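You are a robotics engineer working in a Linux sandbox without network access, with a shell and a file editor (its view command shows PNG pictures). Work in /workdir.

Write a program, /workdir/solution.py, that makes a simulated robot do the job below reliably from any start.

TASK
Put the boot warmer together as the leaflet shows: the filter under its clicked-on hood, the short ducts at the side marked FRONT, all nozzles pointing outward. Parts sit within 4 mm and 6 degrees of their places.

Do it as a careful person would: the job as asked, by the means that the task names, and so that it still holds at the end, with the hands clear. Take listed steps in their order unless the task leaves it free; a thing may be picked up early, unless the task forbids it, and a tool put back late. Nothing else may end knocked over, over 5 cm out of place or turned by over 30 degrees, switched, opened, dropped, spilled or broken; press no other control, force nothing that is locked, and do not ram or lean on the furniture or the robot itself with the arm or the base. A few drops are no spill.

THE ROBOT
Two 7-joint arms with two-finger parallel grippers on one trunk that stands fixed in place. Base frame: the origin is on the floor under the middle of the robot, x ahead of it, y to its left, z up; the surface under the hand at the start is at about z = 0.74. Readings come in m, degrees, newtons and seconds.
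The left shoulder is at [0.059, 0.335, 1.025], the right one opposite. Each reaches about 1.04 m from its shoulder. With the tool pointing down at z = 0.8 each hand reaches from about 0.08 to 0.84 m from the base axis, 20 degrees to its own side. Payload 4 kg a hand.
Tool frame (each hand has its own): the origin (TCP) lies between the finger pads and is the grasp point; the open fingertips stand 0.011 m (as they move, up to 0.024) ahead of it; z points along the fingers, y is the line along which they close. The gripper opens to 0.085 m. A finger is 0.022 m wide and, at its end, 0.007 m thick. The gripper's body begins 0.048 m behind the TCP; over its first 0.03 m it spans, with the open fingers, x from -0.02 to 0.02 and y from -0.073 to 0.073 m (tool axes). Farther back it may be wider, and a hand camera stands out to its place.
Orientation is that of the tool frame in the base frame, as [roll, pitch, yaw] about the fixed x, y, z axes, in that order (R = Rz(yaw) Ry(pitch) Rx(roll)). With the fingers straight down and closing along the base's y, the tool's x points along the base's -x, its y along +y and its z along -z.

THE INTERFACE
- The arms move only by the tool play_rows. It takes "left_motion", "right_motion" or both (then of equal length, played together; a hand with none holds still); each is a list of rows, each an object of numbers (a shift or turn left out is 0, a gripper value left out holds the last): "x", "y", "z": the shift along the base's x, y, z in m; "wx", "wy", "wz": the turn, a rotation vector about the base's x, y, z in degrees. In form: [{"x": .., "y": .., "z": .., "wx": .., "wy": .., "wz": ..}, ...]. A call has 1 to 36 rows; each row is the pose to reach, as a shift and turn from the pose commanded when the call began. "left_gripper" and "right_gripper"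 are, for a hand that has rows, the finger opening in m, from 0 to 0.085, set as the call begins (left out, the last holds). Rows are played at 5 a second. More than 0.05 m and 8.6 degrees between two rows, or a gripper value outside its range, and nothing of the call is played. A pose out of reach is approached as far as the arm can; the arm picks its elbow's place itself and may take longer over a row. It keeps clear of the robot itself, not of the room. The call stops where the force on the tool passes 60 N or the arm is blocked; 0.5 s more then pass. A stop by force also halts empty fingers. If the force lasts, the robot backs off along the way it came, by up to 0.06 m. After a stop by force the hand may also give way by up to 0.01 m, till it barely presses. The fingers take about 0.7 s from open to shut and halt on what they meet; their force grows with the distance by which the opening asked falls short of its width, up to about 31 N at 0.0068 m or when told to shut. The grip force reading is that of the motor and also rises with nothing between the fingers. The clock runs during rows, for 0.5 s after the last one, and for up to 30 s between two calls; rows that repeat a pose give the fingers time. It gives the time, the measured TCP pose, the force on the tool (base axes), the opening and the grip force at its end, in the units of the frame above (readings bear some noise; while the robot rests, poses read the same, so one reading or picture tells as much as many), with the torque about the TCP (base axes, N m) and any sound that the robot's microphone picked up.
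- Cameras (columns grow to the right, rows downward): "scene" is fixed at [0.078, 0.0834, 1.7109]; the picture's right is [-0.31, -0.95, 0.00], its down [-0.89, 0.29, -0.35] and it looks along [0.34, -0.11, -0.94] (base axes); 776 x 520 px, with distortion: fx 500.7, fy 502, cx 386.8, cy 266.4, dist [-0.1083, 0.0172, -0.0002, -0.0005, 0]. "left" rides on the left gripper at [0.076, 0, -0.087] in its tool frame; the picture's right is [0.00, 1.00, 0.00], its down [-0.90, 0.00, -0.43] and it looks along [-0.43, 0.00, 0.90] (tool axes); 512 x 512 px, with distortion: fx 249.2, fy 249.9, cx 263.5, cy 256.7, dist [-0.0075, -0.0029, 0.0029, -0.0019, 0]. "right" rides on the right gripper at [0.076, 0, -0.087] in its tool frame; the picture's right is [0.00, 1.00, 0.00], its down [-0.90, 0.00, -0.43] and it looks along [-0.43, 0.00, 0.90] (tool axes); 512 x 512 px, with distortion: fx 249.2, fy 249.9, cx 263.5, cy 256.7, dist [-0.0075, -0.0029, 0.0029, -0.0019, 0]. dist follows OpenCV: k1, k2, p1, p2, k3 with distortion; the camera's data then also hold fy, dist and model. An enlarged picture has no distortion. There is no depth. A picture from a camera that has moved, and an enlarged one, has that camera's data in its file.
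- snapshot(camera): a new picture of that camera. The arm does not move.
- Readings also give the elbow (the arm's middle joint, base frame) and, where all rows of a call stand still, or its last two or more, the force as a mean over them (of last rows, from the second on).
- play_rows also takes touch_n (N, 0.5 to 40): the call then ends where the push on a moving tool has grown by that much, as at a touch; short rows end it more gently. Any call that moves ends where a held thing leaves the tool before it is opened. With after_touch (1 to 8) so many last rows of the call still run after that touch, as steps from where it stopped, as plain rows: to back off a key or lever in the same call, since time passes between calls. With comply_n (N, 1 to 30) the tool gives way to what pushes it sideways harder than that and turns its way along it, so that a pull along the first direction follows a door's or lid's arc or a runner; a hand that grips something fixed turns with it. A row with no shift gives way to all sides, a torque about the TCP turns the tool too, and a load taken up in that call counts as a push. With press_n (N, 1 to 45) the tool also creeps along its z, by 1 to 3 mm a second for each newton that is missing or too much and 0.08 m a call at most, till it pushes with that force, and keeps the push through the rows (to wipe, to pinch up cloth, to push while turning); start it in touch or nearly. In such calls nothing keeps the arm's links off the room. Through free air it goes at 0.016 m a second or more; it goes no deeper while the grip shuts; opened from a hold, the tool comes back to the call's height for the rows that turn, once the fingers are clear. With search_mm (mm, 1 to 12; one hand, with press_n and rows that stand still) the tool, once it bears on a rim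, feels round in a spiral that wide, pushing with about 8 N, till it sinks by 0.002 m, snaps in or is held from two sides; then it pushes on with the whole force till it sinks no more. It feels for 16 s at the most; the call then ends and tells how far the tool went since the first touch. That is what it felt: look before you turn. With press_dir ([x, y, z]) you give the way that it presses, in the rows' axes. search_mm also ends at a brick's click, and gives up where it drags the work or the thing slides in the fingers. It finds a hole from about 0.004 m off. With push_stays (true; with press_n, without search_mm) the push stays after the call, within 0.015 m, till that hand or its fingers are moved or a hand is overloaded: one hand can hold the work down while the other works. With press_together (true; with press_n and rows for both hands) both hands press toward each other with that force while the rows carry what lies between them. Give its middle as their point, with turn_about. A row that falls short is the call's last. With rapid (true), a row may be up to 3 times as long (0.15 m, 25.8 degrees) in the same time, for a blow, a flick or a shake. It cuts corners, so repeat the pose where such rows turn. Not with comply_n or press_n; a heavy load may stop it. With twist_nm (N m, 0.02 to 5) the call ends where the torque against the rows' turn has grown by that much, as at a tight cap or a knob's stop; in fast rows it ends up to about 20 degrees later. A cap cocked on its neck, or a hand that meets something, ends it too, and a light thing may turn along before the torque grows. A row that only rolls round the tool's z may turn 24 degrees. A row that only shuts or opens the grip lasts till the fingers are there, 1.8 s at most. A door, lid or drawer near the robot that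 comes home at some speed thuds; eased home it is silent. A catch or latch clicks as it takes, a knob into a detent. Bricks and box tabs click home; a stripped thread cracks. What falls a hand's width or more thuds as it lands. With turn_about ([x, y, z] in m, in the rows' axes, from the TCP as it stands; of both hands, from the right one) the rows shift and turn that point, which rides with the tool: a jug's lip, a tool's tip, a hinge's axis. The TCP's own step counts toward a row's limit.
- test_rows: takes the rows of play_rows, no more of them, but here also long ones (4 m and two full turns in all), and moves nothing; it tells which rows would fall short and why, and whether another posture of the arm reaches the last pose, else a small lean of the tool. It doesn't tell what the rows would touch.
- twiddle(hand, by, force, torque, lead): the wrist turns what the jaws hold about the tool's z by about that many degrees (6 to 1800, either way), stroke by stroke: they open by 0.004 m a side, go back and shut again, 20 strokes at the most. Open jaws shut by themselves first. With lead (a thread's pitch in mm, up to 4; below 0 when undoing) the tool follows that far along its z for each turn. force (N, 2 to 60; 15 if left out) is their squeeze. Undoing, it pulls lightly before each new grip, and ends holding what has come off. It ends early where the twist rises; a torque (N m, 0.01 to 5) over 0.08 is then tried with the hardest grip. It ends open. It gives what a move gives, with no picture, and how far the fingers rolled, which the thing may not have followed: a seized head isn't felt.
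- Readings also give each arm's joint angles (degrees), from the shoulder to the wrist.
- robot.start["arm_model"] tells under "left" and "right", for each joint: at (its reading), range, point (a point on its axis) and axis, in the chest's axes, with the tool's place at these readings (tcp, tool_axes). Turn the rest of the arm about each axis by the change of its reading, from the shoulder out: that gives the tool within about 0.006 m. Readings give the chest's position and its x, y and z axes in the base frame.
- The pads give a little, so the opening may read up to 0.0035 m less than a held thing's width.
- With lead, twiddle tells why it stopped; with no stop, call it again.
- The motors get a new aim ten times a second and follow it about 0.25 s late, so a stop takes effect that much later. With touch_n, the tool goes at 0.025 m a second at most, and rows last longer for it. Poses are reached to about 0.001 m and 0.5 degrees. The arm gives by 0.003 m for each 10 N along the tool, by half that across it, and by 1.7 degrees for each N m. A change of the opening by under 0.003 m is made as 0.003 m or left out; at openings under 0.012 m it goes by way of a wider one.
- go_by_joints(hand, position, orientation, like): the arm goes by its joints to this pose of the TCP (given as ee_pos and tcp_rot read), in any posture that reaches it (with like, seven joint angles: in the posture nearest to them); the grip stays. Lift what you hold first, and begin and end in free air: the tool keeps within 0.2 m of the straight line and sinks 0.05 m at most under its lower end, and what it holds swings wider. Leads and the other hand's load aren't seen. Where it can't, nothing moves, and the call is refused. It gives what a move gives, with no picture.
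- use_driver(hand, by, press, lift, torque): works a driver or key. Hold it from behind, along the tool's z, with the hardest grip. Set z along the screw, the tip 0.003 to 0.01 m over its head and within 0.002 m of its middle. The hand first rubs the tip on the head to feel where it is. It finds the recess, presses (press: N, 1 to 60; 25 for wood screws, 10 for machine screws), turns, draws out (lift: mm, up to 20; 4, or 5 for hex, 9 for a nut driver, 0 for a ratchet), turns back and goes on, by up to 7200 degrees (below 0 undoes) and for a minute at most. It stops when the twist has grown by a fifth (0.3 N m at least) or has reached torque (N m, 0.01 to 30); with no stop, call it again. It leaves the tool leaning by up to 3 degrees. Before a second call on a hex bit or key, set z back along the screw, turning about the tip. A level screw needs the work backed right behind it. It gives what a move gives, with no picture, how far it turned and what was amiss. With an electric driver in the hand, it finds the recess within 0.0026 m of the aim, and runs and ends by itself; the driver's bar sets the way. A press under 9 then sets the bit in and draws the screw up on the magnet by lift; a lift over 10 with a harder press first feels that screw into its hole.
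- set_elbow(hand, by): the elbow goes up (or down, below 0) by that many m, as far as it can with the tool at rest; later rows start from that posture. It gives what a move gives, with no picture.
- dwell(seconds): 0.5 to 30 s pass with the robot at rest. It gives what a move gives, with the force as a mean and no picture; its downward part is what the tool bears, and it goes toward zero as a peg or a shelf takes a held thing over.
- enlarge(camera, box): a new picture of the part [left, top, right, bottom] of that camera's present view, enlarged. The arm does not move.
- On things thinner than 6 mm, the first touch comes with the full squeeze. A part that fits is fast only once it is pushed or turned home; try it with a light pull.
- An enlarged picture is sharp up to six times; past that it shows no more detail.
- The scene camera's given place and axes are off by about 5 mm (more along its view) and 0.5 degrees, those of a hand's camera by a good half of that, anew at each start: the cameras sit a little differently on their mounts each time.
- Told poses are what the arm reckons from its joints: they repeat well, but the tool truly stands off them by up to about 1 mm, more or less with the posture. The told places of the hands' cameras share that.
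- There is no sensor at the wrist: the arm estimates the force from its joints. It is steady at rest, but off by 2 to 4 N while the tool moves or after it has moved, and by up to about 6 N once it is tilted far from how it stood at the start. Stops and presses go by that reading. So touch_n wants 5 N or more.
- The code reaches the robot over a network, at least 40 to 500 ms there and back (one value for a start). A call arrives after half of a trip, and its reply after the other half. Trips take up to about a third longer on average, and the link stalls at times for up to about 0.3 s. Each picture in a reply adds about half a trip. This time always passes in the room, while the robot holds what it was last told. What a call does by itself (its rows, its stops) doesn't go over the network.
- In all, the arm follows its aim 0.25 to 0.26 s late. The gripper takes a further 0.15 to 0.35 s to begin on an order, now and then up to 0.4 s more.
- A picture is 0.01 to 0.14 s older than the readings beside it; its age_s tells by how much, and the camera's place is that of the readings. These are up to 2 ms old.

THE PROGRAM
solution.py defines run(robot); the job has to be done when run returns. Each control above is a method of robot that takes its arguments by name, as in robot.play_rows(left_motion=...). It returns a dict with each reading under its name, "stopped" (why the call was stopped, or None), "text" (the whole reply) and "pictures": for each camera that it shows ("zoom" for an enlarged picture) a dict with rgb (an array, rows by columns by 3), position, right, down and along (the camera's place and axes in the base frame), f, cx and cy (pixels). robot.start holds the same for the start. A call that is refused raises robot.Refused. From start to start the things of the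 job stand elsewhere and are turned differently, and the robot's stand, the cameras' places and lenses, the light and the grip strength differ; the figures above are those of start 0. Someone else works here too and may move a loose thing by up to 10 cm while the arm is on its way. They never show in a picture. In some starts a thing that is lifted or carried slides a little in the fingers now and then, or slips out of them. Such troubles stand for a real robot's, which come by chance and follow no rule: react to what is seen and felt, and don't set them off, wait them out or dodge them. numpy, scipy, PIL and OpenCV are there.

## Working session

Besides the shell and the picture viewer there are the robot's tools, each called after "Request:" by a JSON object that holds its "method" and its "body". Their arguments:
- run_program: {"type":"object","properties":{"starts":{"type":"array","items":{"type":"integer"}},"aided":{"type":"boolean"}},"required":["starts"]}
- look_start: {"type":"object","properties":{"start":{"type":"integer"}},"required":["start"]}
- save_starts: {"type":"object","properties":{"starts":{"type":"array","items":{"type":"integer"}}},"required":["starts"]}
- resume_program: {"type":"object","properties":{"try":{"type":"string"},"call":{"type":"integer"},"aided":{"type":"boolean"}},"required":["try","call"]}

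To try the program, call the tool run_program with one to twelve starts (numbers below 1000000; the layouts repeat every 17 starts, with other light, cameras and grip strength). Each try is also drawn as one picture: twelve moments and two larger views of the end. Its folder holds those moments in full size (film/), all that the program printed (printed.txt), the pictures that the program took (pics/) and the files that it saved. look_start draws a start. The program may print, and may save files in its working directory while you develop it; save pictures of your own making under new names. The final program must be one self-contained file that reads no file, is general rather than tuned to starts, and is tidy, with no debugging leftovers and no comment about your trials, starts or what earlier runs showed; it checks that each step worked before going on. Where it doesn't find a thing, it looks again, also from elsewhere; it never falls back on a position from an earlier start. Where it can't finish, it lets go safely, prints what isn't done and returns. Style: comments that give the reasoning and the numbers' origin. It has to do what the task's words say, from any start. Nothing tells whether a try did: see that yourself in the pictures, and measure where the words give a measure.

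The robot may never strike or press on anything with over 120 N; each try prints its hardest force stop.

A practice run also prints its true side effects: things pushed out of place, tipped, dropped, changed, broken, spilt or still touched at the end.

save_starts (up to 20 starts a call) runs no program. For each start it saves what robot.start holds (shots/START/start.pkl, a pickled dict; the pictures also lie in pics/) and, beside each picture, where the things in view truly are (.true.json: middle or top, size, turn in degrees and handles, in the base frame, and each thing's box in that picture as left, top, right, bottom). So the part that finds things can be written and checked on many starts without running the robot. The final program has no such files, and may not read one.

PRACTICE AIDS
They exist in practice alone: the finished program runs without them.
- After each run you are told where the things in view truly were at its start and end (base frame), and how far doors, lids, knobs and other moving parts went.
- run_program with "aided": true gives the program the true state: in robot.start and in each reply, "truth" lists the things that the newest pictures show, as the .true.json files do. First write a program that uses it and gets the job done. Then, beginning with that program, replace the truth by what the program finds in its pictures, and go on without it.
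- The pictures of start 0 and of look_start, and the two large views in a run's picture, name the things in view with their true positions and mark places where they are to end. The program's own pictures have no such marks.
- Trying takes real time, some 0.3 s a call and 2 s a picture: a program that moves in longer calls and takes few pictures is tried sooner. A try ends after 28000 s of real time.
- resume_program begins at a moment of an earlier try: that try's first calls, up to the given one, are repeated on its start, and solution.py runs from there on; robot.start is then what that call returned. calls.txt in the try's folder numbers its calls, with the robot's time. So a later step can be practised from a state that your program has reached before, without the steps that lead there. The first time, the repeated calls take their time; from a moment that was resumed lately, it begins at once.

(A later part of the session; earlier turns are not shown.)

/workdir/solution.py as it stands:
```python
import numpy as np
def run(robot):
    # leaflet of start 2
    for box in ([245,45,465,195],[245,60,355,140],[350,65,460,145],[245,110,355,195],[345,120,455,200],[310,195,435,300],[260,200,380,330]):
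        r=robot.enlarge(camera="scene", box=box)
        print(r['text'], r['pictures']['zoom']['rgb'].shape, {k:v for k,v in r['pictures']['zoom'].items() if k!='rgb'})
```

```bash
mkdir -p /workdir/dev; cd /workdir/dev; cat > base0.py <<'EOF'
import numpy as np, pickle, time
from scipy.spatial.transform import Rotation as Rot
def rpy(r): return Rot.from_euler('xyz', r, degrees=True).as_matrix()
def Rz(a): return Rot.from_euler('z', a, degrees=True).as_matrix()
def down(yaw, tilt=0):
    # tool x points to heading yaw
    return Rz(yaw) @ Rot.from_euler('y', tilt, degrees=True).as_matrix() @ np.diag([1.,-1,-1])
class Dev:
    def __init__(s, robot):
        s.robot=robot; s.r=robot.start; s.log=[]
    def pose(s,h): return np.array(s.r[h+'_ee_pos']), rpy(s.r[h+'_tcp_rot'])
    def move(s,h,p,R=None,grip=None,step=0.04,turn=8,spin=None,**kw):
        p0,R0=s.pose(h)
        if R is None: R=R0
        d=np.array(p)-p0; w=Rot.from_matrix(R@R0.T).as_rotvec(degrees=True)
        n=int(max(1,np.ceil(np.linalg.norm(d)/step),np.ceil(np.linalg.norm(w)/turn)))
        rows=[dict(zip(['x','y','z','wx','wy','wz'],map(float,np.r_[d,w]*(i+1)/n))) for i in range(n)]
        a={h+'_motion':rows}
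        if grip is not None: a[h+'_gripper']=grip
        s.r=s.robot.play_rows(**a,**kw)
        return s.r
    def zoom(s,h,P,half,tag):
        pic=s.r['pictures'].get(h) if h in s.r.get('pictures',{}) else s.robot.snapshot(camera=h)['pictures'][h]
        v=np.array(P)-pic['position']; z=v@pic['along']
        u=pic['cx']+pic['f']*(v@pic['right'])/z; w=pic['cy']+pic['f']*(v@pic['down'])/z; k=half*pic['f']/z
        box=[int(max(0,u-k)),int(max(0,w-k)),int(min(511,u+k)),int(min(511,w+k))]
        r=s.robot.enlarge(camera=h,box=box)
        s.log.append(dict(tag=tag,hand=h,pic=r['pictures']['zoom'],wide=pic,pose=s.pose(h),truth=s.r.get('truth')))
    def save(s,name='log.pkl'): pickle.dump(s.log,open(name,'wb'))
CAM_T=np.array([0.076,0,-0.087]); CAM_A=np.array([-0.43,0,0.903])
def look_pose(P,yaw,tilt,dist,up=0.0):
    R=down(yaw,tilt); a=R@CAM_A
    c=np.array(P)-a*dist+R@np.array([-0.9,0,-0.43])*up
    return c-R@CAM_T,R
EOF
cat base0.py > ../solution.py; cat >> ../solution.py <<'EOF'
def run(robot):
    d=Dev(robot)
    T=robot.start['truth']
    print(T)
    t=time.time()
    r=d.move('left',[0.45,0.3,1.05]); print(time.time()-t); print(r['text']); print(r.keys(), r['pictures'].keys())
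    # right hand: side views of parts near the robot
    for name,P in [('noz',[0.441,-0.228,0.784]),('hood',[0.379,0.005,0.75]),('filter',[0.392,0.115,0.765]),('short',[0.535,-0.157,0.773]),('long',[0.628,-0.099,0.8])]:
        for yaw,tilt,dist in [(200,35,0.25),(140,35,0.25),(180,-25,0.24)]:
            if name in('short','long') and tilt>0: dist=0.3
            p,R=look_pose(P,yaw,tilt,dist,0.03)
            if p[2]<0.87: p[2]=0.87
            r=d.move('right',p,R); print(name,p,r['right_ee_pos'],r['right_tcp_rot'],r['right_joint angles'],r['stopped'])
            d.zoom('right',P,0.06,name)
    d.save()
EOF
python3 -c "
exec(open('/workdir/dev/base0.py').read())
for t in (35,-25):
  print(look_pose([0.441,-0.228,0.784],180,t,0.25,0.03), down(180,t)@CAM_A)
"
```

```text
(array([ 0.35033095, -0.228     ,  0.90564331]), array([[-8.19152044e-01,  1.22464680e-16,  5.73576436e-01],
       [ 1.00317193e-16,  1.00000000e+00, -7.02428547e-17],
       [-5.73576436e-01,  0.00000000e+00, -8.19152044e-01]])) [ 8.70174901e-01 -1.06565691e-16 -4.93056428e-01]
(array([ 0.50101167, -0.228     ,  0.92334336]), array([[-9.06307787e-01,  1.22464680e-16, -4.22618262e-01],
       [ 1.10990693e-16,  1.00000000e+00,  5.17558102e-17],
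       [ 4.22618262e-01,  0.00000000e+00, -9.06307787e-01]])) [ 8.08805807e-03 -9.90501443e-19 -1.00012178e+00]
```

Request:
{"method": "run_program", "body": {"starts": [2], "aided": true}}

```text
start 2: the program ran to its end; ended at 51 s after 46 calls; force stops 0; side effects: none; picture: runs/003_start2/film.png
truly, at the start (base frame, m): boot warmer base middle [0.528, 0.06, 0.768], turned -99.0 degrees; long air duct middle [0.617, 0.21, 0.8], turned -116.0 degrees; orange nozzle middle [0.532, 0.23, 0.784], turned -99.0 degrees; long air duct middle [0.628, -0.099, 0.8], turned -110.0 degrees; orange nozzle middle [0.475, -0.092, 0.784], turned -86.0 degrees; short air duct middle [0.599, 0.31, 0.773], turned -116.0 degrees; orange nozzle middle [0.443, 0.238, 0.784], turned -78.0 degrees; short air duct middle [0.535, -0.157, 0.773], turned -53.0 degrees; orange nozzle middle [0.441, -0.228, 0.784], turned 110.0 degrees; charcoal filter middle [0.392, 0.115, 0.765], turned 131.0 degrees; filter hood middle [0.379, 0.005, 0.75], turned 18.0 degrees; boot warmer leaflet middle [0.787, 0.105, 0.873], turned -95.0 degrees; silver stud middle [0.359, -0.335, 0.762], turned -90.0 degrees; red heel stud middle [0.359, -0.38, 0.765], turned -90.0 degrees; short stud block middle [0.359, -0.38, 0.749], turned -90.0 degrees; yellow toe cleat middle [0.359, -0.425, 0.762], turned -90.0 degrees
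truly, at the end (base frame, m): boot warmer base middle [0.528, 0.06, 0.768], turned -99.0 degrees; long air duct middle [0.617, 0.21, 0.8], turned -116.0 degrees; orange nozzle middle [0.532, 0.23, 0.784], turned -99.0 degrees; long air duct middle [0.628, -0.099, 0.8], turned -110.0 degrees; orange nozzle middle [0.475, -0.092, 0.784], turned -86.0 degrees; short air duct middle [0.599, 0.31, 0.773], turned -116.0 degrees; orange nozzle middle [0.443, 0.238, 0.784], turned -78.0 degrees; short air duct middle [0.535, -0.157, 0.773], turned -53.0 degrees; orange nozzle middle [0.441, -0.228, 0.784], turned 110.0 degrees; charcoal filter middle [0.392, 0.115, 0.765], turned 131.0 degrees; filter hood middle [0.379, 0.005, 0.75], turned 18.0 degrees; boot warmer leaflet middle [0.787, 0.105, 0.873], turned -95.0 degrees
eft_tcp_rot', 'left_contact_force', 'left_ft_torque', 'left_finger_gap', 'left_finger_force', 'left_joint angles', 'left_elbow', 'right_ee_pos', 'right_tcp_rot', 'right_contact_force', 'right_ft_torque', 'right_finger_gap', 'right_finger_force', 'right_joint angles', 'right_elbow', "left joints allow a turn about the tool's z of", 'chest position', 'chest axes', 'truth', 'pictures']) dict_keys([])
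noz [ 0.35579896 -0.25901064  0.90564331] [0.3682, -0.2408, 0.9361] [179.2, 29.5, -163.7] [41.1, -6.2, 24.8, 145.0, 7.5, 11.2, 173.8] None
noz [ 0.37154348 -0.16971906  0.90564331] [0.372, -0.1696, 0.9049] [180.0, 35.0, 140.2] [42.6, 22.1, -18.5, 124.6, 52.9, 55.8, 40.7] None
noz [ 0.50109255 -0.228       0.91334214] [0.5017, -0.2282, 0.9144] [179.4, -24.9, -179.8] [-13.6, 55.0, -53.0, 68.8, 27.4, 95.3, 144.5] None
hood [ 0.29379896 -0.02601064  0.87164331] [0.2932, -0.026, 0.871] [-179.6, 35.1, -160.0] [37.9, 29.2, -48.7, 138.5, 92.3, 51.1, 38.4] None
hood [0.30954348 0.06328094 0.87164331] [0.3091, 0.0633, 0.8709] [-180.0, 34.6, 139.7] [56.1, 48.8, -36.8, 88.1, 53.4, 84.0, 29.0] None
hood [0.43909255 0.005      0.87934214] [0.4396, 0.0048, 0.8799] [179.8, -24.8, -179.6] [9.3, 65.5, -65.0, 63.1, 34.4, 92.2, 117.5] None
filter [0.30679896 0.08398936 0.88664331] [0.3067, 0.0844, 0.8871] [179.9, 35.1, -160.3] [47.2, 33.7, -41.9, 118.6, 81.2, 52.4, 54.9] None
filter [0.32254348 0.17328094 0.88664331] [0.3229, 0.1731, 0.8862] [179.8, 34.8, 139.9] [66.1, 58.1, -29.9, 58.9, 51.7, 94.0, 42.9] None
filter [0.45209255 0.115      0.89434214] [0.4522, 0.1154, 0.8946] [179.7, -25.1, -179.5] [28.5, 70.7, -57.9, 33.2, 31.8, 103.6, 121.7] None
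short [ 0.40891412 -0.20289151  0.91929613] [0.4085, -0.2035, 0.9191] [179.8, 35.3, -160.6] [-34.8, 12.2, -61.7, 143.8, 113.9, 13.8, 66.0] None
short [ 0.43221385 -0.07075218  0.91929613] [0.4323, -0.0705, 0.9189] [-179.7, 34.9, 140.1] [29.4, 38.3, -43.5, 101.4, 60.0, 77.7, 41.5] None
short [ 0.59509255 -0.157       0.90234214] [0.5951, -0.1575, 0.9019] [179.6, -25.3, -179.9] [2.9, 71.3, -60.8, 31.2, 42.0, 113.5, 147.2] None
long [ 0.50191412 -0.14489151  0.94629613] [0.5016, -0.1442, 0.9467] [179.9, 35.3, -160.3] [-26.7, 28.4, -68.6, 124.4, 83.3, 32.4, 98.7] None
long [ 0.52521385 -0.01275218  0.94629613] [0.5255, -0.013, 0.946] [180.0, 34.9, 140.1] [28.8, 47.6, -45.9, 78.2, 65.2, 87.0, 55.5] None
long [ 0.68809255 -0.099       0.92934214] [0.6499, -0.0787, 0.9334] [-176.2, -11.5, 170.5] [21.7, 73.9, -57.3, 1.1, 53.8, 117.2, 147.0] None
```

```bash
cd /workdir; ls runs/003_start2 ; head -c 3500 runs/003_start2/printed.txt | tail -c 1400; cat > dev/mont.py <<'EOF'
import sys, glob
from PIL import Image, ImageDraw
def mont(files, cols, size, out='/tmp/m.png', gain=1.0):
    rows=(len(files)+cols-1)//cols
    W=Image.new('RGB',(size*cols,size*rows))
    for k,f in enumerate(files):
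        im=Image.open(f).convert('RGB'); im.thumbnail((size,size)) if max(im.size)>size else None
        if gain!=1: im=im.point(lambda v:min(255,int(255*(v/255)**(1/gain))))
        ImageDraw.Draw(im).text((3,3),f.split('/')[-1],fill=(255,255,0))
        W.paste(im,((k%cols)*size,(k//cols)*size))
    W.save(out)
if __name__=='__main__':
    mont(sys.argv[4:],int(sys.argv[1]),int(sys.argv[2]),gain=float(sys.argv[3]))
EOF
python3 dev/mont.py 4 400 1.4 runs/003_start2/pics/*zoom.png
```

```text
calls.txt
film
film.png
log.pkl
pics
printed.txt
solution.py
': [0.13, 0.044, 0.018], 'yaw': -90.0, 'tilt': 0, 'foot_top_z': [0.74, 0.758]}, {'name': 'yellow toe cleat', 'centre': [0.359, -0.425, 0.762], 'size': [0.015, 0.015, 0.018], 'yaw': -90.0, 'tilt': 0, 'foot_top_z': [0.752, 0.771]}]
0.5622706413269043
t: 1.0
left_ee_pos: [0.4501, 0.3, 1.0505]
left_tcp_rot: [-179.8, 0.2, 179.8]
left_contact_force: [0.1, 1.1, 0.3]
left_ft_torque: [-0.22, -0.03, 0.0]
left_finger_gap: 0.0853
left_finger_force: 0.1
left_joint angles: [-46.6, 34.6, -85.3, 90.8, 34.5, 86.4, 140.2]
left_elbow: [0.2118, 0.5071, 1.3749]
right_ee_pos: [0.4377, -0.1407, 1.0971]
right_tcp_rot: [-180.0, 0.0, -180.0]
right_contact_force: [-1.2, 0.6, 0.4]
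right_ft_torque: [-0.13, -0.14, 0.03]
right_finger_gap: 0.0853
right_finger_force: 0.1
right_joint angles: [4.0, 17.8, -31.9, 78.6, 9.3, 86.2, 144.7]
right_elbow: [0.186, -0.3281, 1.426]
left joints allow a turn about the tool's z of: [60.0, -350.0]
chest position: [-0.0001, -0.0001, 1.0247]
chest axes: [[1.0, 0.0, 0.0], [0.0, 1.0, 0.0], [0.0, 0.0, 1.0]]
dict_keys(['stopped', 'text', 't', 'left_ee_pos', 'left_tcp_rot', 'left_contact_force', 'left_ft_torque', 'left_finger_gap', 'left_finger_force', 'left_joint angles', 'left_elbow', 'right_ee_pos', 'right_tcp_rot', 'right_contact_force', 'right_ft_torque', 'right_finger_gap', 'right_finger_force', 'right_joint angles', 'right_elbow', "left joints allow a turn about the tool's z o
```

View /tmp/m.png

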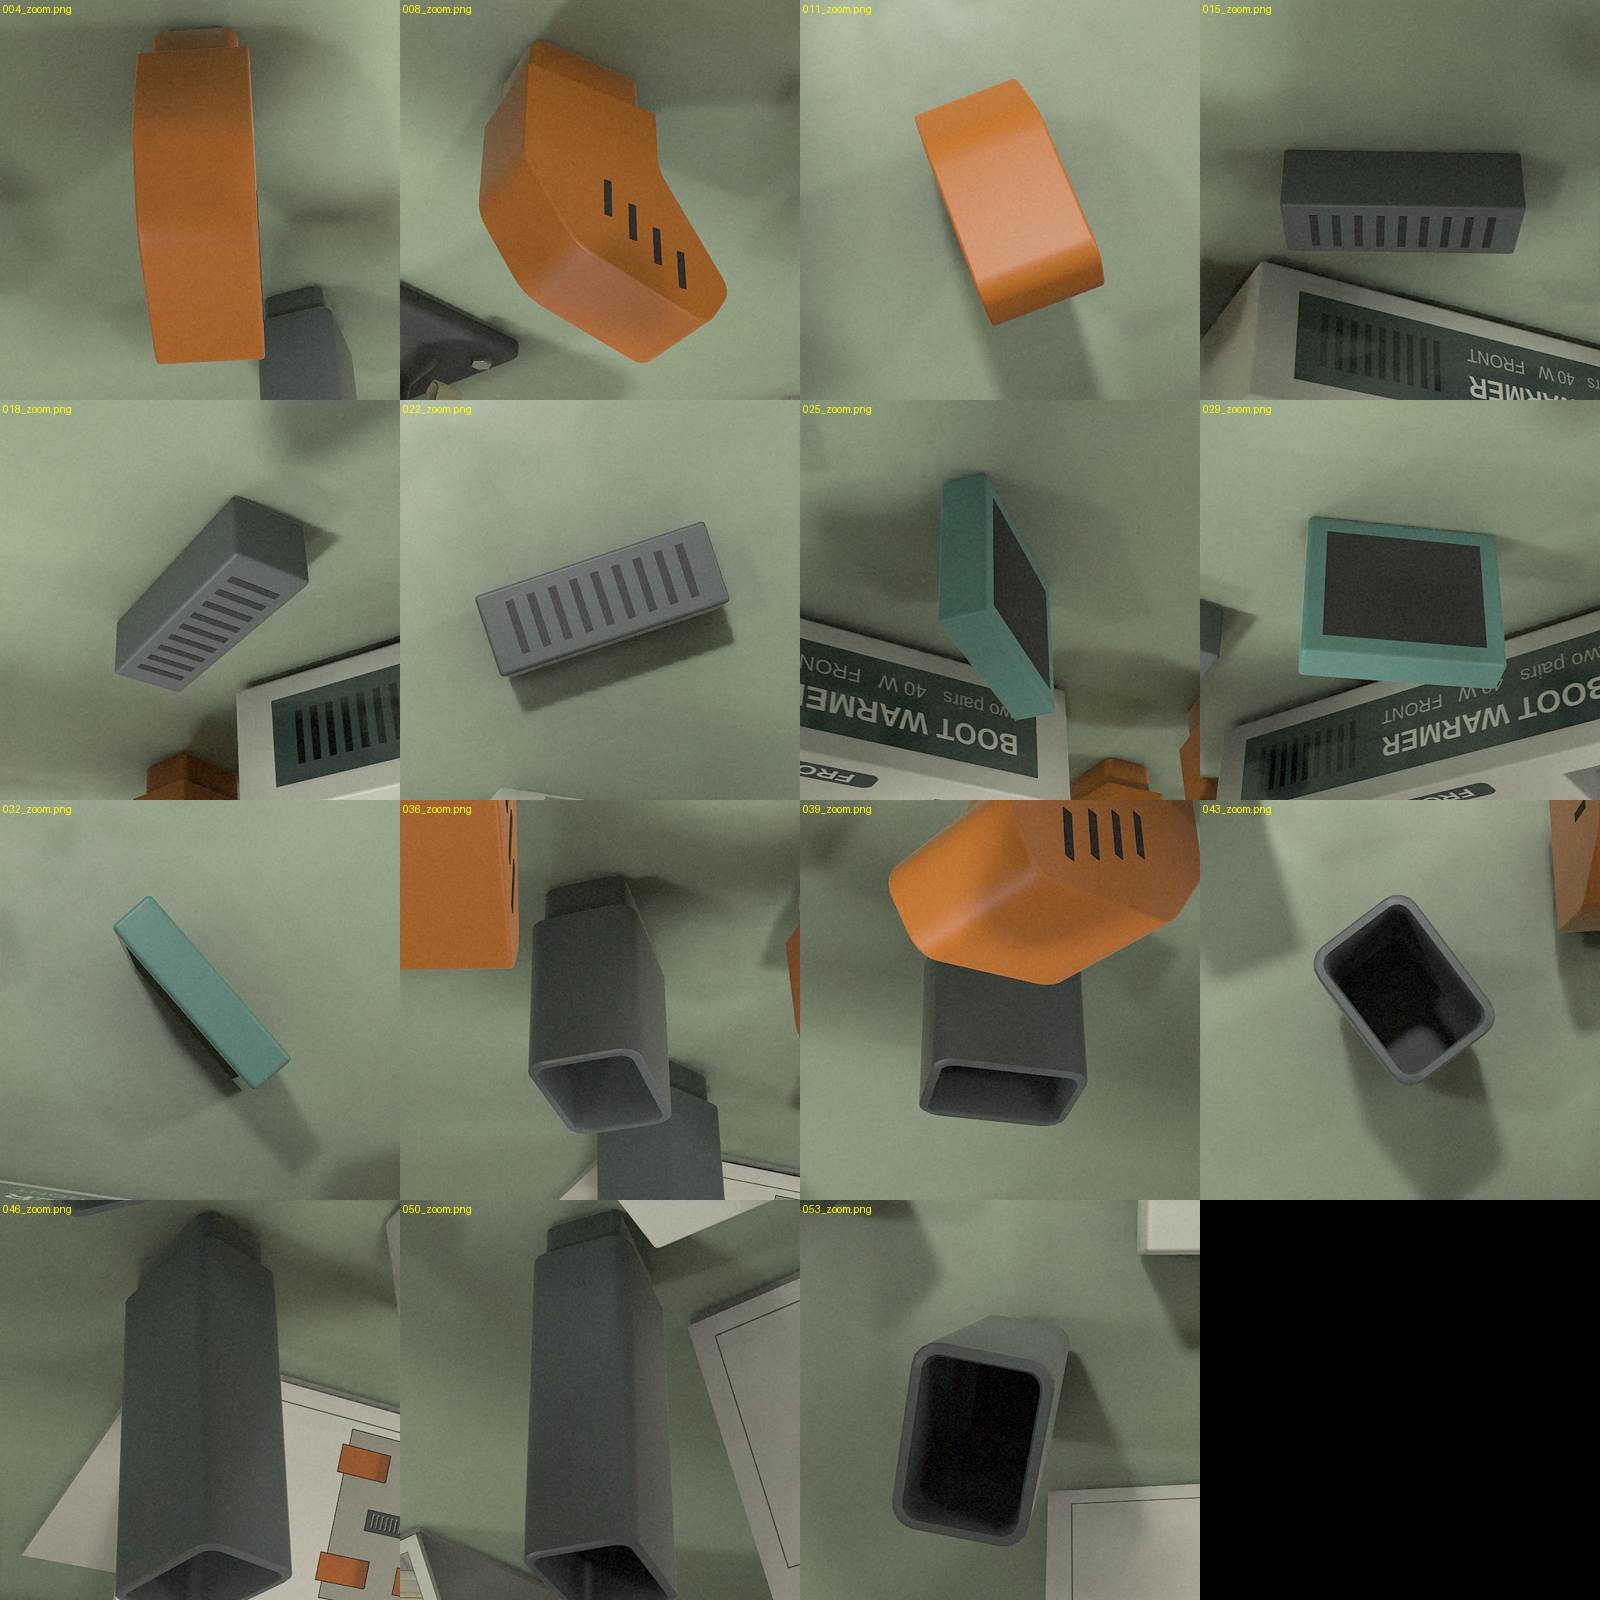

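```bash
cd /workdir; ls runs/003_start2/pics | grep png | tr '\n' ' '; head -12 runs/003_start2/calls.txt; cat runs/003_start2/pics/00[2345]*.json; echo; python3 dev/mont.py 3 512 1.5 runs/003_start2/pics/0{03,07,10}*.png; ls -la --time-style=full-iso runs/003_start2/pics | sed -n '4,6p;100,104p'; python3 -c "import torch" ; python3 -c "import mujoco"; python3 -c "import numba"; python3 -c "import matplotlib"; python3 --version
```

```text
000_left.png 000_right.png 000_scene.png 003_right.png 004_zoom.png 007_right.png 008_zoom.png 010_right.png 011_zoom.png 014_right.png 015_zoom.png 017_right.png 018_zoom.png 021_right.png 022_zoom.png 024_right.png 025_zoom.png 028_right.png 029_zoom.png 031_right.png 032_zoom.png 035_right.png 036_zoom.png 038_right.png 039_zoom.png 042_right.png 043_zoom.png 045_right.png 046_zoom.png 049_right.png 050_zoom.png 052_right.png 053_zoom.png 1 1.0 s play_rows
2 4.3 s play_rows
3 4.5 s snapshot
4 4.7 s enlarge
5 8.5 s play_rows
6 8.7 s snapshot
7 9.0 s enlarge
8 11.8 s play_rows
9 12.0 s snapshot
10 12.3 s enlarge
11 15.4 s play_rows
12 15.6 s snapshot
{"position": [0.2648, -0.2727, 0.9735], "right": [-0.288, 0.9576, 0.0121], "down": [0.5518, 0.1556, 0.8193], "along": [0.7826, 0.2427, -0.5732], "f": 249.2, "cx": 263.5, "cy": 256.7, "fy": 249.9, "dist": [-0.0075, -0.0029, 0.0029, -0.0019, 0], "model": "radial", "age_s": 0.036}{"position": [0.2649, -0.2727, 0.9735], "right": [-0.288, 0.9576, 0.012], "down": [0.552, 0.1558, 0.8191], "along": [0.7824, 0.2425, -0.5735], "f": 1094.9, "cx": 301.5, "cy": 475.3, "age_s": 0.029}
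-rw-r--r-- 1 agent agent    274 1970-01-01 00:00:00.000000000 +0000 000_left.json
-rw-r--r-- 1 agent agent 372320 1970-01-01 00:00:00.000000000 +0000 000_left.png
-rw-r--r-- 1 agent agent    275 1970-01-01 00:00:00.000000000 +0000 000_right.json
Python 3.13.15Traceback (most recent call last):
  File "<string>", line 1, in <module>
    import torch
ModuleNotFoundError: No module named 'torch'
Traceback (most recent call last):
  File "<string>", line 1, in <module>
    import numba
ModuleNotFoundError: No module named 'numba'
Traceback (most recent call last):
  File "<string>", line 1, in <module>
    import matplotlib
ModuleNotFoundError: No module named 'matplotlib'
```

View /tmp/m.png

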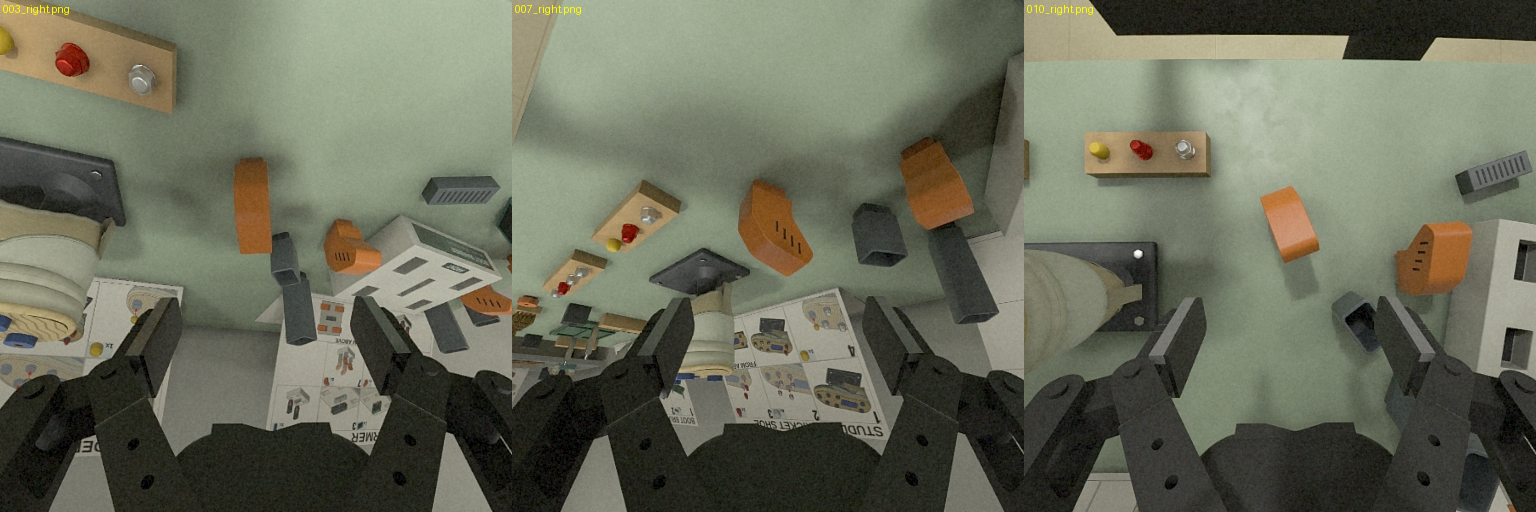

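```bash
cd /workdir/dev; cat base0.py > ../solution.py; cat >> ../solution.py <<'EOF'
def torpy(R): return [float(a) for a in Rot.from_matrix(R).as_euler('xyz',degrees=True)]
def go(d,h,p,R,like=None):
    t=d.r['t']; t0=time.time()
    try:
        kw={} if like is None else dict(like=like)
        d.r=d.robot.go_by_joints(hand=h,position=[float(a) for a in p],orientation=torpy(R),**kw)
        print('go',h,np.round(p,4),d.r[h+'_ee_pos'],d.r[h+'_tcp_rot'],d.r[h+'_joint angles'],d.r['stopped'],round(d.r['t']-t,1),round(time.time()-t0,1))
        d.log.append(dict(tag='joint',hand=h,q=d.r[h+'_joint angles'],pose=d.pose(h)))
        return True
    except d.robot.Refused as e:
        print('refused',h,p,e); return False
def run(robot):
    d=Dev(robot)
    B=np.array([0.528,0.06,0.796])
    go(d,'right',[0.3,-0.45,1.1],down(180))
    for h in ('left','right'):
        for yaw in (180,120,60,0,-60,-120):
            p,R=look_pose(B,yaw,0,0.30,0.06)
            if go(d,h,p,R):
                t=time.time(); d.zoom(h,B,0.14,'base'); print('zoom time',time.time()-t)
        go(d,h,[0.3,0.45 if h=='left' else -0.45,1.1],down(180))
    r=robot.snapshot(camera='scene'); d.log.append(dict(tag='scene',pic=r['pictures']['scene'],r={k:v for k,v in r.items() if k!='pictures'}))
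    # the left hand seen by the right camera, from its side and its front
    P=np.array([0.40,0.15,1.0])
    p,R=look_pose(P+[0,0,0.09],-90,64.5,0.42,0.1)
    go(d,'right',p,R)
    for yaw in (180,90):
        go(d,'left',P,down(yaw))
        for g in (0.085,0.033,0.0):
            d.move('left',P,grip=g); d.move('left',P)
            d.zoom('right',P+[0,0,0.09],0.15,'hand'); d.log[-1]['other']=d.pose('left'); d.log[-1]['gap']=d.r['left_finger_gap']
    print(d.r['text'])
    d.save()
EOF
```

```text
(no output)
```

Request:
{"method": "run_program", "body": {"starts": [2], "aided": true}}

```text
start 2: the program ran to its end; ended at 107 s after 67 calls; force stops 0; side effects: none; picture: runs/004_start2/film.png
truly, at the start (base frame, m): boot warmer base middle [0.528, 0.06, 0.768], turned -99.0 degrees; long air duct middle [0.617, 0.21, 0.8], turned -116.0 degrees; orange nozzle middle [0.532, 0.23, 0.784], turned -99.0 degrees; long air duct middle [0.628, -0.099, 0.8], turned -110.0 degrees; orange nozzle middle [0.475, -0.092, 0.784], turned -86.0 degrees; short air duct middle [0.599, 0.31, 0.773], turned -116.0 degrees; orange nozzle middle [0.443, 0.238, 0.784], turned -78.0 degrees; short air duct middle [0.535, -0.157, 0.773], turned -53.0 degrees; orange nozzle middle [0.441, -0.228, 0.784], turned 110.0 degrees; charcoal filter middle [0.392, 0.115, 0.765], turned 131.0 degrees; filter hood middle [0.379, 0.005, 0.75], turned 18.0 degrees; boot warmer leaflet middle [0.787, 0.105, 0.873], turned -95.0 degrees; silver stud middle [0.359, -0.335, 0.762], turned -90.0 degrees; red heel stud middle [0.359, -0.38, 0.765], turned -90.0 degrees; short stud block middle [0.359, -0.38, 0.749], turned -90.0 degrees; yellow toe cleat middle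 [0.359, -0.425, 0.762], turned -90.0 degrees
truly, at the end (base frame, m): boot warmer base middle [0.528, 0.06, 0.768], turned -99.0 degrees; long air duct middle [0.617, 0.21, 0.8], turned -116.0 degrees; orange nozzle middle [0.532, 0.23, 0.784], turned -99.0 degrees; long air duct middle [0.628, -0.099, 0.8], turned -110.0 degrees; orange nozzle middle [0.475, -0.092, 0.784], turned -86.0 degrees; short air duct middle [0.599, 0.31, 0.773], turned -116.0 degrees; orange nozzle middle [0.443, 0.238, 0.784], turned -78.0 degrees; short air duct middle [0.535, -0.157, 0.773], turned -53.0 degrees; orange nozzle middle [0.441, -0.228, 0.784], turned 110.0 degrees; charcoal filter middle [0.392, 0.115, 0.765], turned 131.0 degrees; filter hood middle [0.379, 0.005, 0.75], turned 18.0 degrees; boot warmer leaflet middle [0.787, 0.105, 0.873], turned -95.0 degrees
, 72.8] None 4.3 2.7
zoom time 2.019531011581421
go left [0.3  0.45 1.1 ] [0.3004, 0.4498, 1.1002] [179.9, -0.1, -180.0] [-128.3, -29.5, -60.3, 100.8, -25.4, 94.4, -110.6] None 10.7 7.0
go right [0.529  0.06   1.0057] [0.529, 0.0597, 1.0053] [-179.8, 0.1, -179.9] [34.7, 45.5, -13.4, 46.5, 9.7, 88.8, 135.6] None 4.5 3.5
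zoom time 1.5503110885620117
go right [0.5285 0.0591 1.0057] [0.5284, 0.0588, 1.0059] [-179.7, 0.1, 120.0] [47.1, 45.1, 20.0, 47.4, -14.0, 89.6, 87.5] None 3.8 2.2
zoom time 2.0214476585388184
go right [0.5275 0.0591 1.0057] [0.5274, 0.0589, 1.0059] [-180.0, 0.2, 60.0] [48.4, 45.0, 23.2, 47.9, -16.1, 89.6, 28.5] None 4.4 2.7
zoom time 1.4056999683380127
go right [0.527  0.06   1.0057] [0.5273, 0.0601, 1.0058] [-179.8, 0.1, -0.1] [48.7, 45.0, 23.8, 48.2, -16.8, 89.3, -31.2] None 4.4 2.6
zoom time 1.9249019622802734
go right [0.5275 0.0609 1.0057] [0.5275, 0.0611, 1.0052] [-179.9, 0.0, -60.0] [50.7, 45.5, 28.9, 48.3, -20.2, 89.8, -89.5] None 4.4 2.7
zoom time 1.642056941986084
go right [0.5285 0.0609 1.0057] [0.5286, 0.0607, 1.0058] [179.9, 0.0, -120.0] [57.1, 49.1, 49.6, 48.1, -35.3, 94.2, -142.4] None 4.0 2.3
zoom time 1.8879616260528564
go right [ 0.3  -0.45  1.1 ] [0.2995, -0.4506, 1.1001] [-180.0, 0.1, -179.9] [70.9, 21.0, 126.4, 103.7, -16.8, 89.1, -122.2] None 4.8 3.1
go right [ 0.4    -0.1589  1.2212] [0.4, -0.1583, 1.221] [179.5, 64.6, -90.6] [105.2, -47.8, 70.9, 100.4, -11.4, 61.7, -114.1] None 4.2 2.8
go left [0.4  0.15 1.  ] [0.3998, 0.1493, 0.9992] [179.8, -0.1, -180.0] [-106.9, -62.5, -63.7, 98.7, -56.8, 108.5, -142.2] None 2.4 1.8
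go left [0.4  0.15 1.  ] [0.4002, 0.15, 0.9997] [-179.9, -0.1, 90.0] [-103.3, -30.4, -101.6, 98.6, -30.5, 76.8, -82.4] None 4.6 3.7
t: 106.4
left_ee_pos: [0.4006, 0.1504, 1.0004]
left_tcp_rot: [-179.9, -0.1, 90.1]
left_contact_force: [-1.0, -0.3, 0.1]
left_ft_torque: [0.02, -0.1, 0.24]
left_finger_gap: 0.0
left_finger_force: 26.4
left_joint angles: [-103.3, -30.5, -101.4, 98.5, -30.5, 77.0, -82.4]
left_elbow: [0.0979, 0.1139, 1.3841]
right_ee_pos: [0.4001, -0.1585, 1.2207]
right_tcp_rot: [179.4, 64.6, -90.7]
right_contact_force: [-1.9, 1.3, 1.0]
right_ft_torque: [-0.18, -0.18, 0.02]
right_finger_gap: 0.0853
right_finger_force: 0.0
right_joint angles: [105.2, -47.8, 70.9, 100.4, -11.5, 61.6, -114.1]
right_elbow: [0.15, -0.6241, 1.312]
left joints allow a turn about the tool's z of: [280.0, -120.0]
chest position: [-0.0001, -0.0001, 1.0247]
chest axes: [[1.0, 0.0, 0.0], [0.0, 1.0, 0.0], [0.0, 0.0, 1.0]]
```

```bash
cd /workdir; head -16 runs/004_start2/printed.txt | grep -v zoom; f=(runs/004_start2/pics/*zoom.png); python3 dev/mont.py 3 512 1.6 ${f[0]} ${f[2]} ${f[4]} ${f[@]:12:6}
```

```text
go right [ 0.3  -0.45  1.1 ] [0.3006, -0.4503, 1.0998] [-179.7, 0.1, -179.9] [79.3, -38.2, 56.1, 103.6, 31.6, 98.7, 155.5] None 4.7 3.2
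go left [0.529  0.06   1.0057] [0.5287, 0.06, 1.0056] [179.8, -0.3, 179.9] [8.3, 40.6, -45.0, 66.0, 27.5, 83.9, 131.3] None 2.8 1.9
go left [0.5285 0.0591 1.0057] [0.5285, 0.0594, 1.0057] [180.0, -0.1, 119.9] [52.3, 37.6, 43.9, 68.5, -25.1, 83.2, -131.8] None 14.5 9.1
go left [0.5275 0.0591 1.0057] [0.5272, 0.0594, 1.0052] [179.9, 0.1, 60.0] [31.6, 33.2, 3.1, 68.2, -1.8, 78.5, -88.6] None 3.6 2.0
go left [0.527  0.06   1.0057] [0.5274, 0.0602, 1.0058] [179.8, -0.2, 0.0] [12.2, 37.4, -34.8, 67.3, 20.5, 80.9, -44.3] None 3.6 2.0
go left [0.5275 0.0609 1.0057] [0.5276, 0.0606, 1.0059] [-179.8, -0.1, -60.0] [11.3, 38.0, -37.1, 67.1, 22.2, 81.5, 14.5] None 4.4 2.6
go left [0.5285 0.0609 1.0057] [0.5281, 0.0611, 1.0059] [-179.8, 0.0, -120.0] [9.2, 39.1, -41.5, 67.0, 25.0, 82.2, 72.8] None 4.3 2.7
go left [0.3  0.45 1.1 ] [0.3004, 0.4498, 1.1002] [179.9, -0.1, -180.0] [-128.3, -29.5, -60.3, 100.8, -25.4, 94.4, -110.6] None 10.7 7.0
go right [0.529  0.06   1.0057] [0.529, 0.0597, 1.0053] [-179.8, 0.1, -179.9] [34.7, 45.5, -13.4, 46.5, 9.7, 88.8, 135.6] None 4.5 3.5
```

View /tmp/m.png

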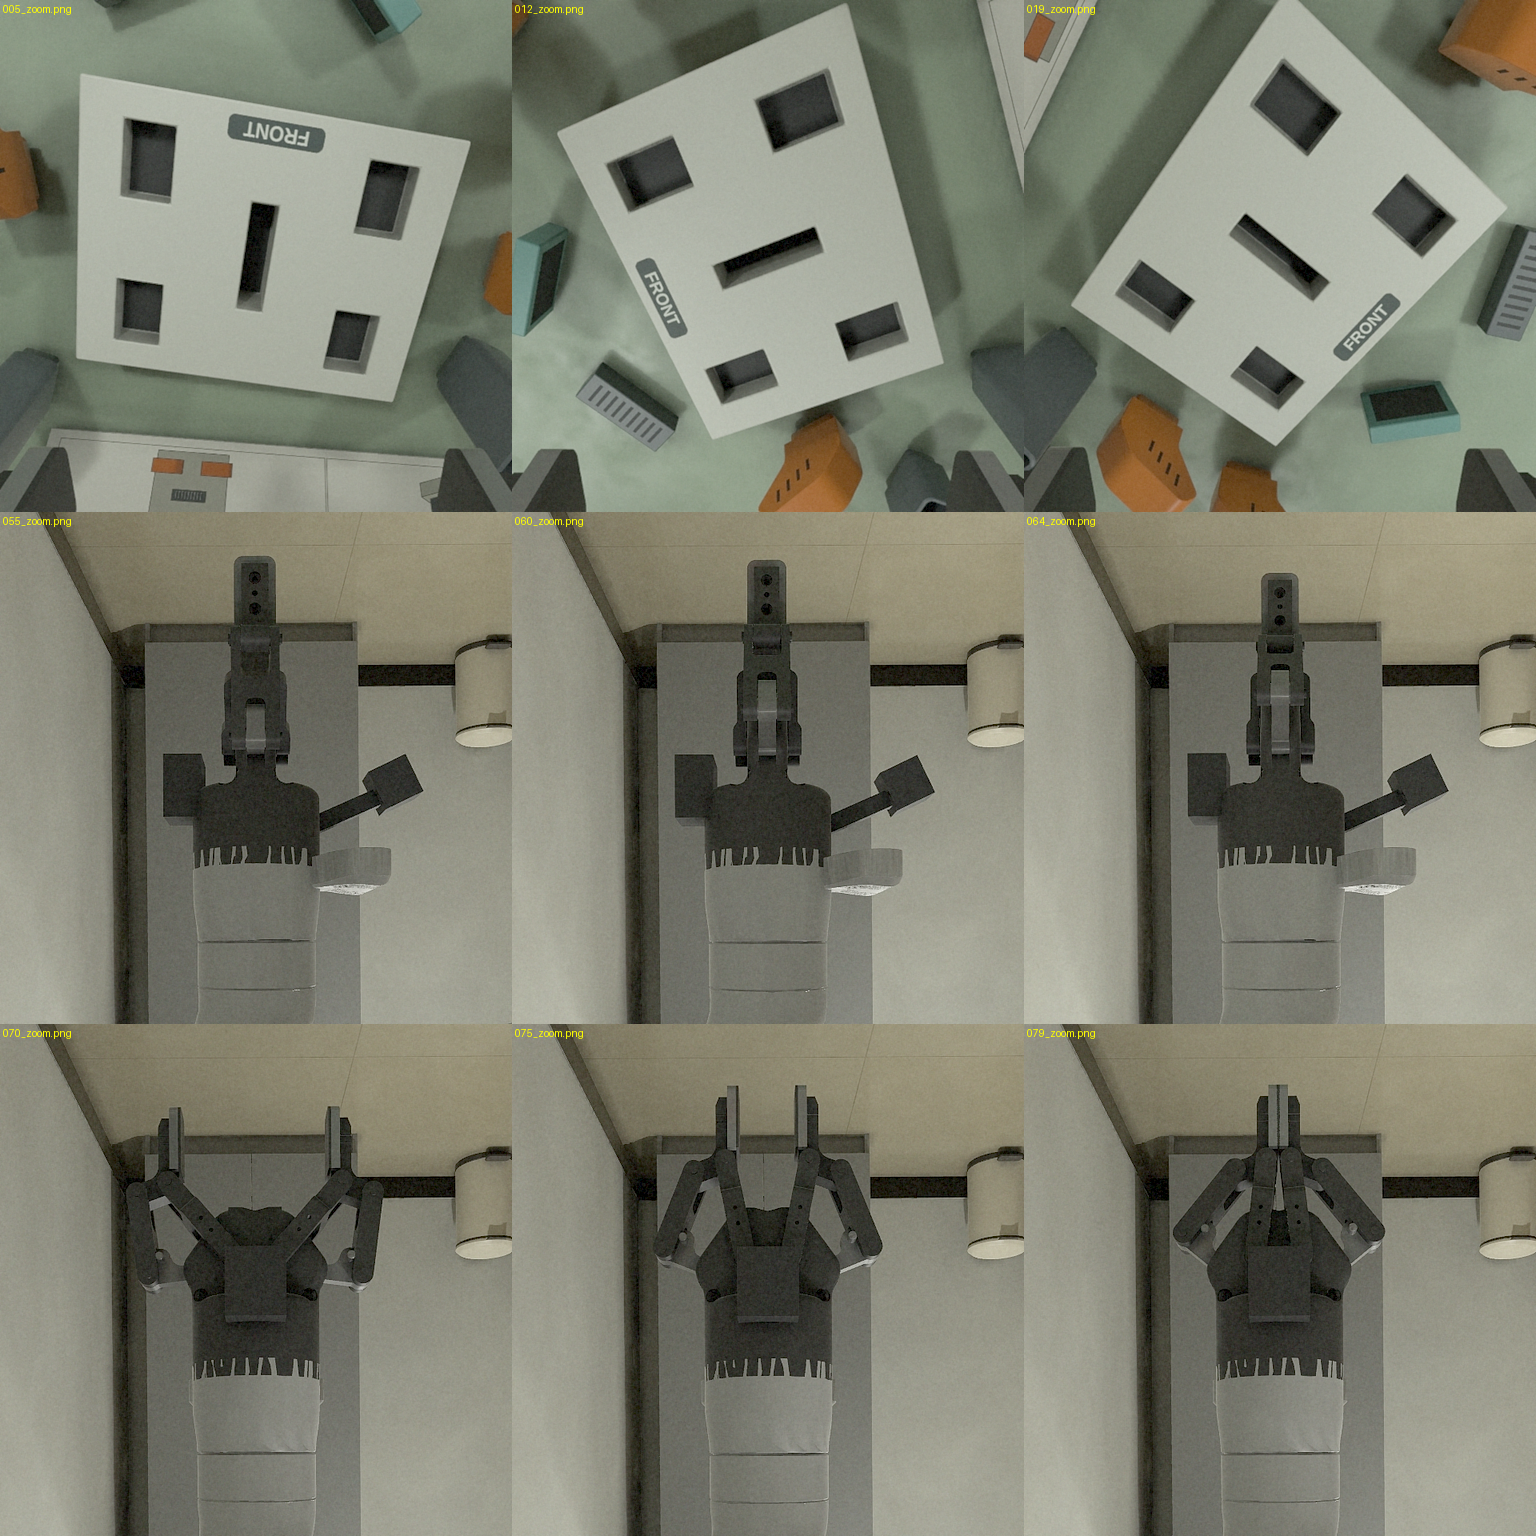

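```bash
cd /workdir/dev; cat > rect.py <<'EOF'
import numpy as np, cv2, pickle
def proj(pic,P):
    v=np.asarray(P)-pic['position']; z=v@pic['along']
    x=(v@pic['right'])/z; y=(v@pic['down'])/z
    if 'dist' in pic:
        k1,k2,p1,p2,k3=pic['dist']; r=x*x+y*y; s=1+k1*r+k2*r*r+k3*r**3
        x,y=x*s+2*p1*x*y+p2*(r+2*x*x), y*s+p1*(r+2*y*y)+2*p2*x*y
    return np.stack([pic['cx']+pic['f']*x, pic['cy']+pic.get('fy',pic['f'])*y],-1)
def rectify(pic,O,U,V,ur,vr,ppm,gain=1.5,grid=10):
    us=np.arange(ur[0],ur[1],1/ppm); vs=np.arange(vr[1],vr[0],-1/ppm)
    uu,vv=np.meshgrid(us,vs)
    P=np.asarray(O)+uu[...,None]*1e-3*np.asarray(U)+vv[...,None]*1e-3*np.asarray(V)
    m=proj(pic,P).astype(np.float32)
    im=cv2.remap(pic['rgb'],m[...,0],m[...,1],cv2.INTER_CUBIC)
    im=(255*(im/255.)**(1/gain)).astype(np.uint8); ov=im.copy()
    for u in range(int(np.ceil(ur[0]/grid))*grid,int(ur[1]),grid):
        x=int(round((u-ur[0])*ppm)); cv2.line(ov,(x,0),(x,len(vs)),(0,255,255) if u%(5*grid) else (255,255,0),1)
        if u%(2*grid)==0: cv2.putText(im,str(u),(x-8,10),0,0.35,(255,255,255),1); cv2.putText(ov,str(u),(x-8,10),0,0.35,(255,255,255),1)
    for v in range(int(np.ceil(vr[0]/grid))*grid,int(vr[1]),grid):
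        y=int(round((vr[1]-v)*ppm)); cv2.line(ov,(0,y),(len(us),y),(0,255,255) if v%(5*grid) else (255,255,0),1)
        if v%(2*grid)==0: cv2.putText(im,str(v),(0,y+3),0,0.35,(255,255,255),1); cv2.putText(ov,str(v),(0,y+3),0,0.35,(255,255,255),1)
    return cv2.addWeighted(im,0.7,ov,0.3,0)
def save(im,f='/tmp/m.png'): cv2.imwrite(f,im[...,::-1])
EOF
python3 -c "
from rect import *
L=pickle.load(open('../runs/004_start2/log.pkl','rb'))
H=[l for l in L if l['tag']=='hand']
ims=[]
for k in (1,3,4):
    l=H[k]; p,R=l['other']
    ims.append(rectify(l['pic'],p,R[:,0] if k<3 else R[:,1],-R[:,2],(-80,110) if k<3 else (-85,85),(-35,220),2.8,1.8))
save(np.hstack(ims))
"
```

```text
(no output)
```

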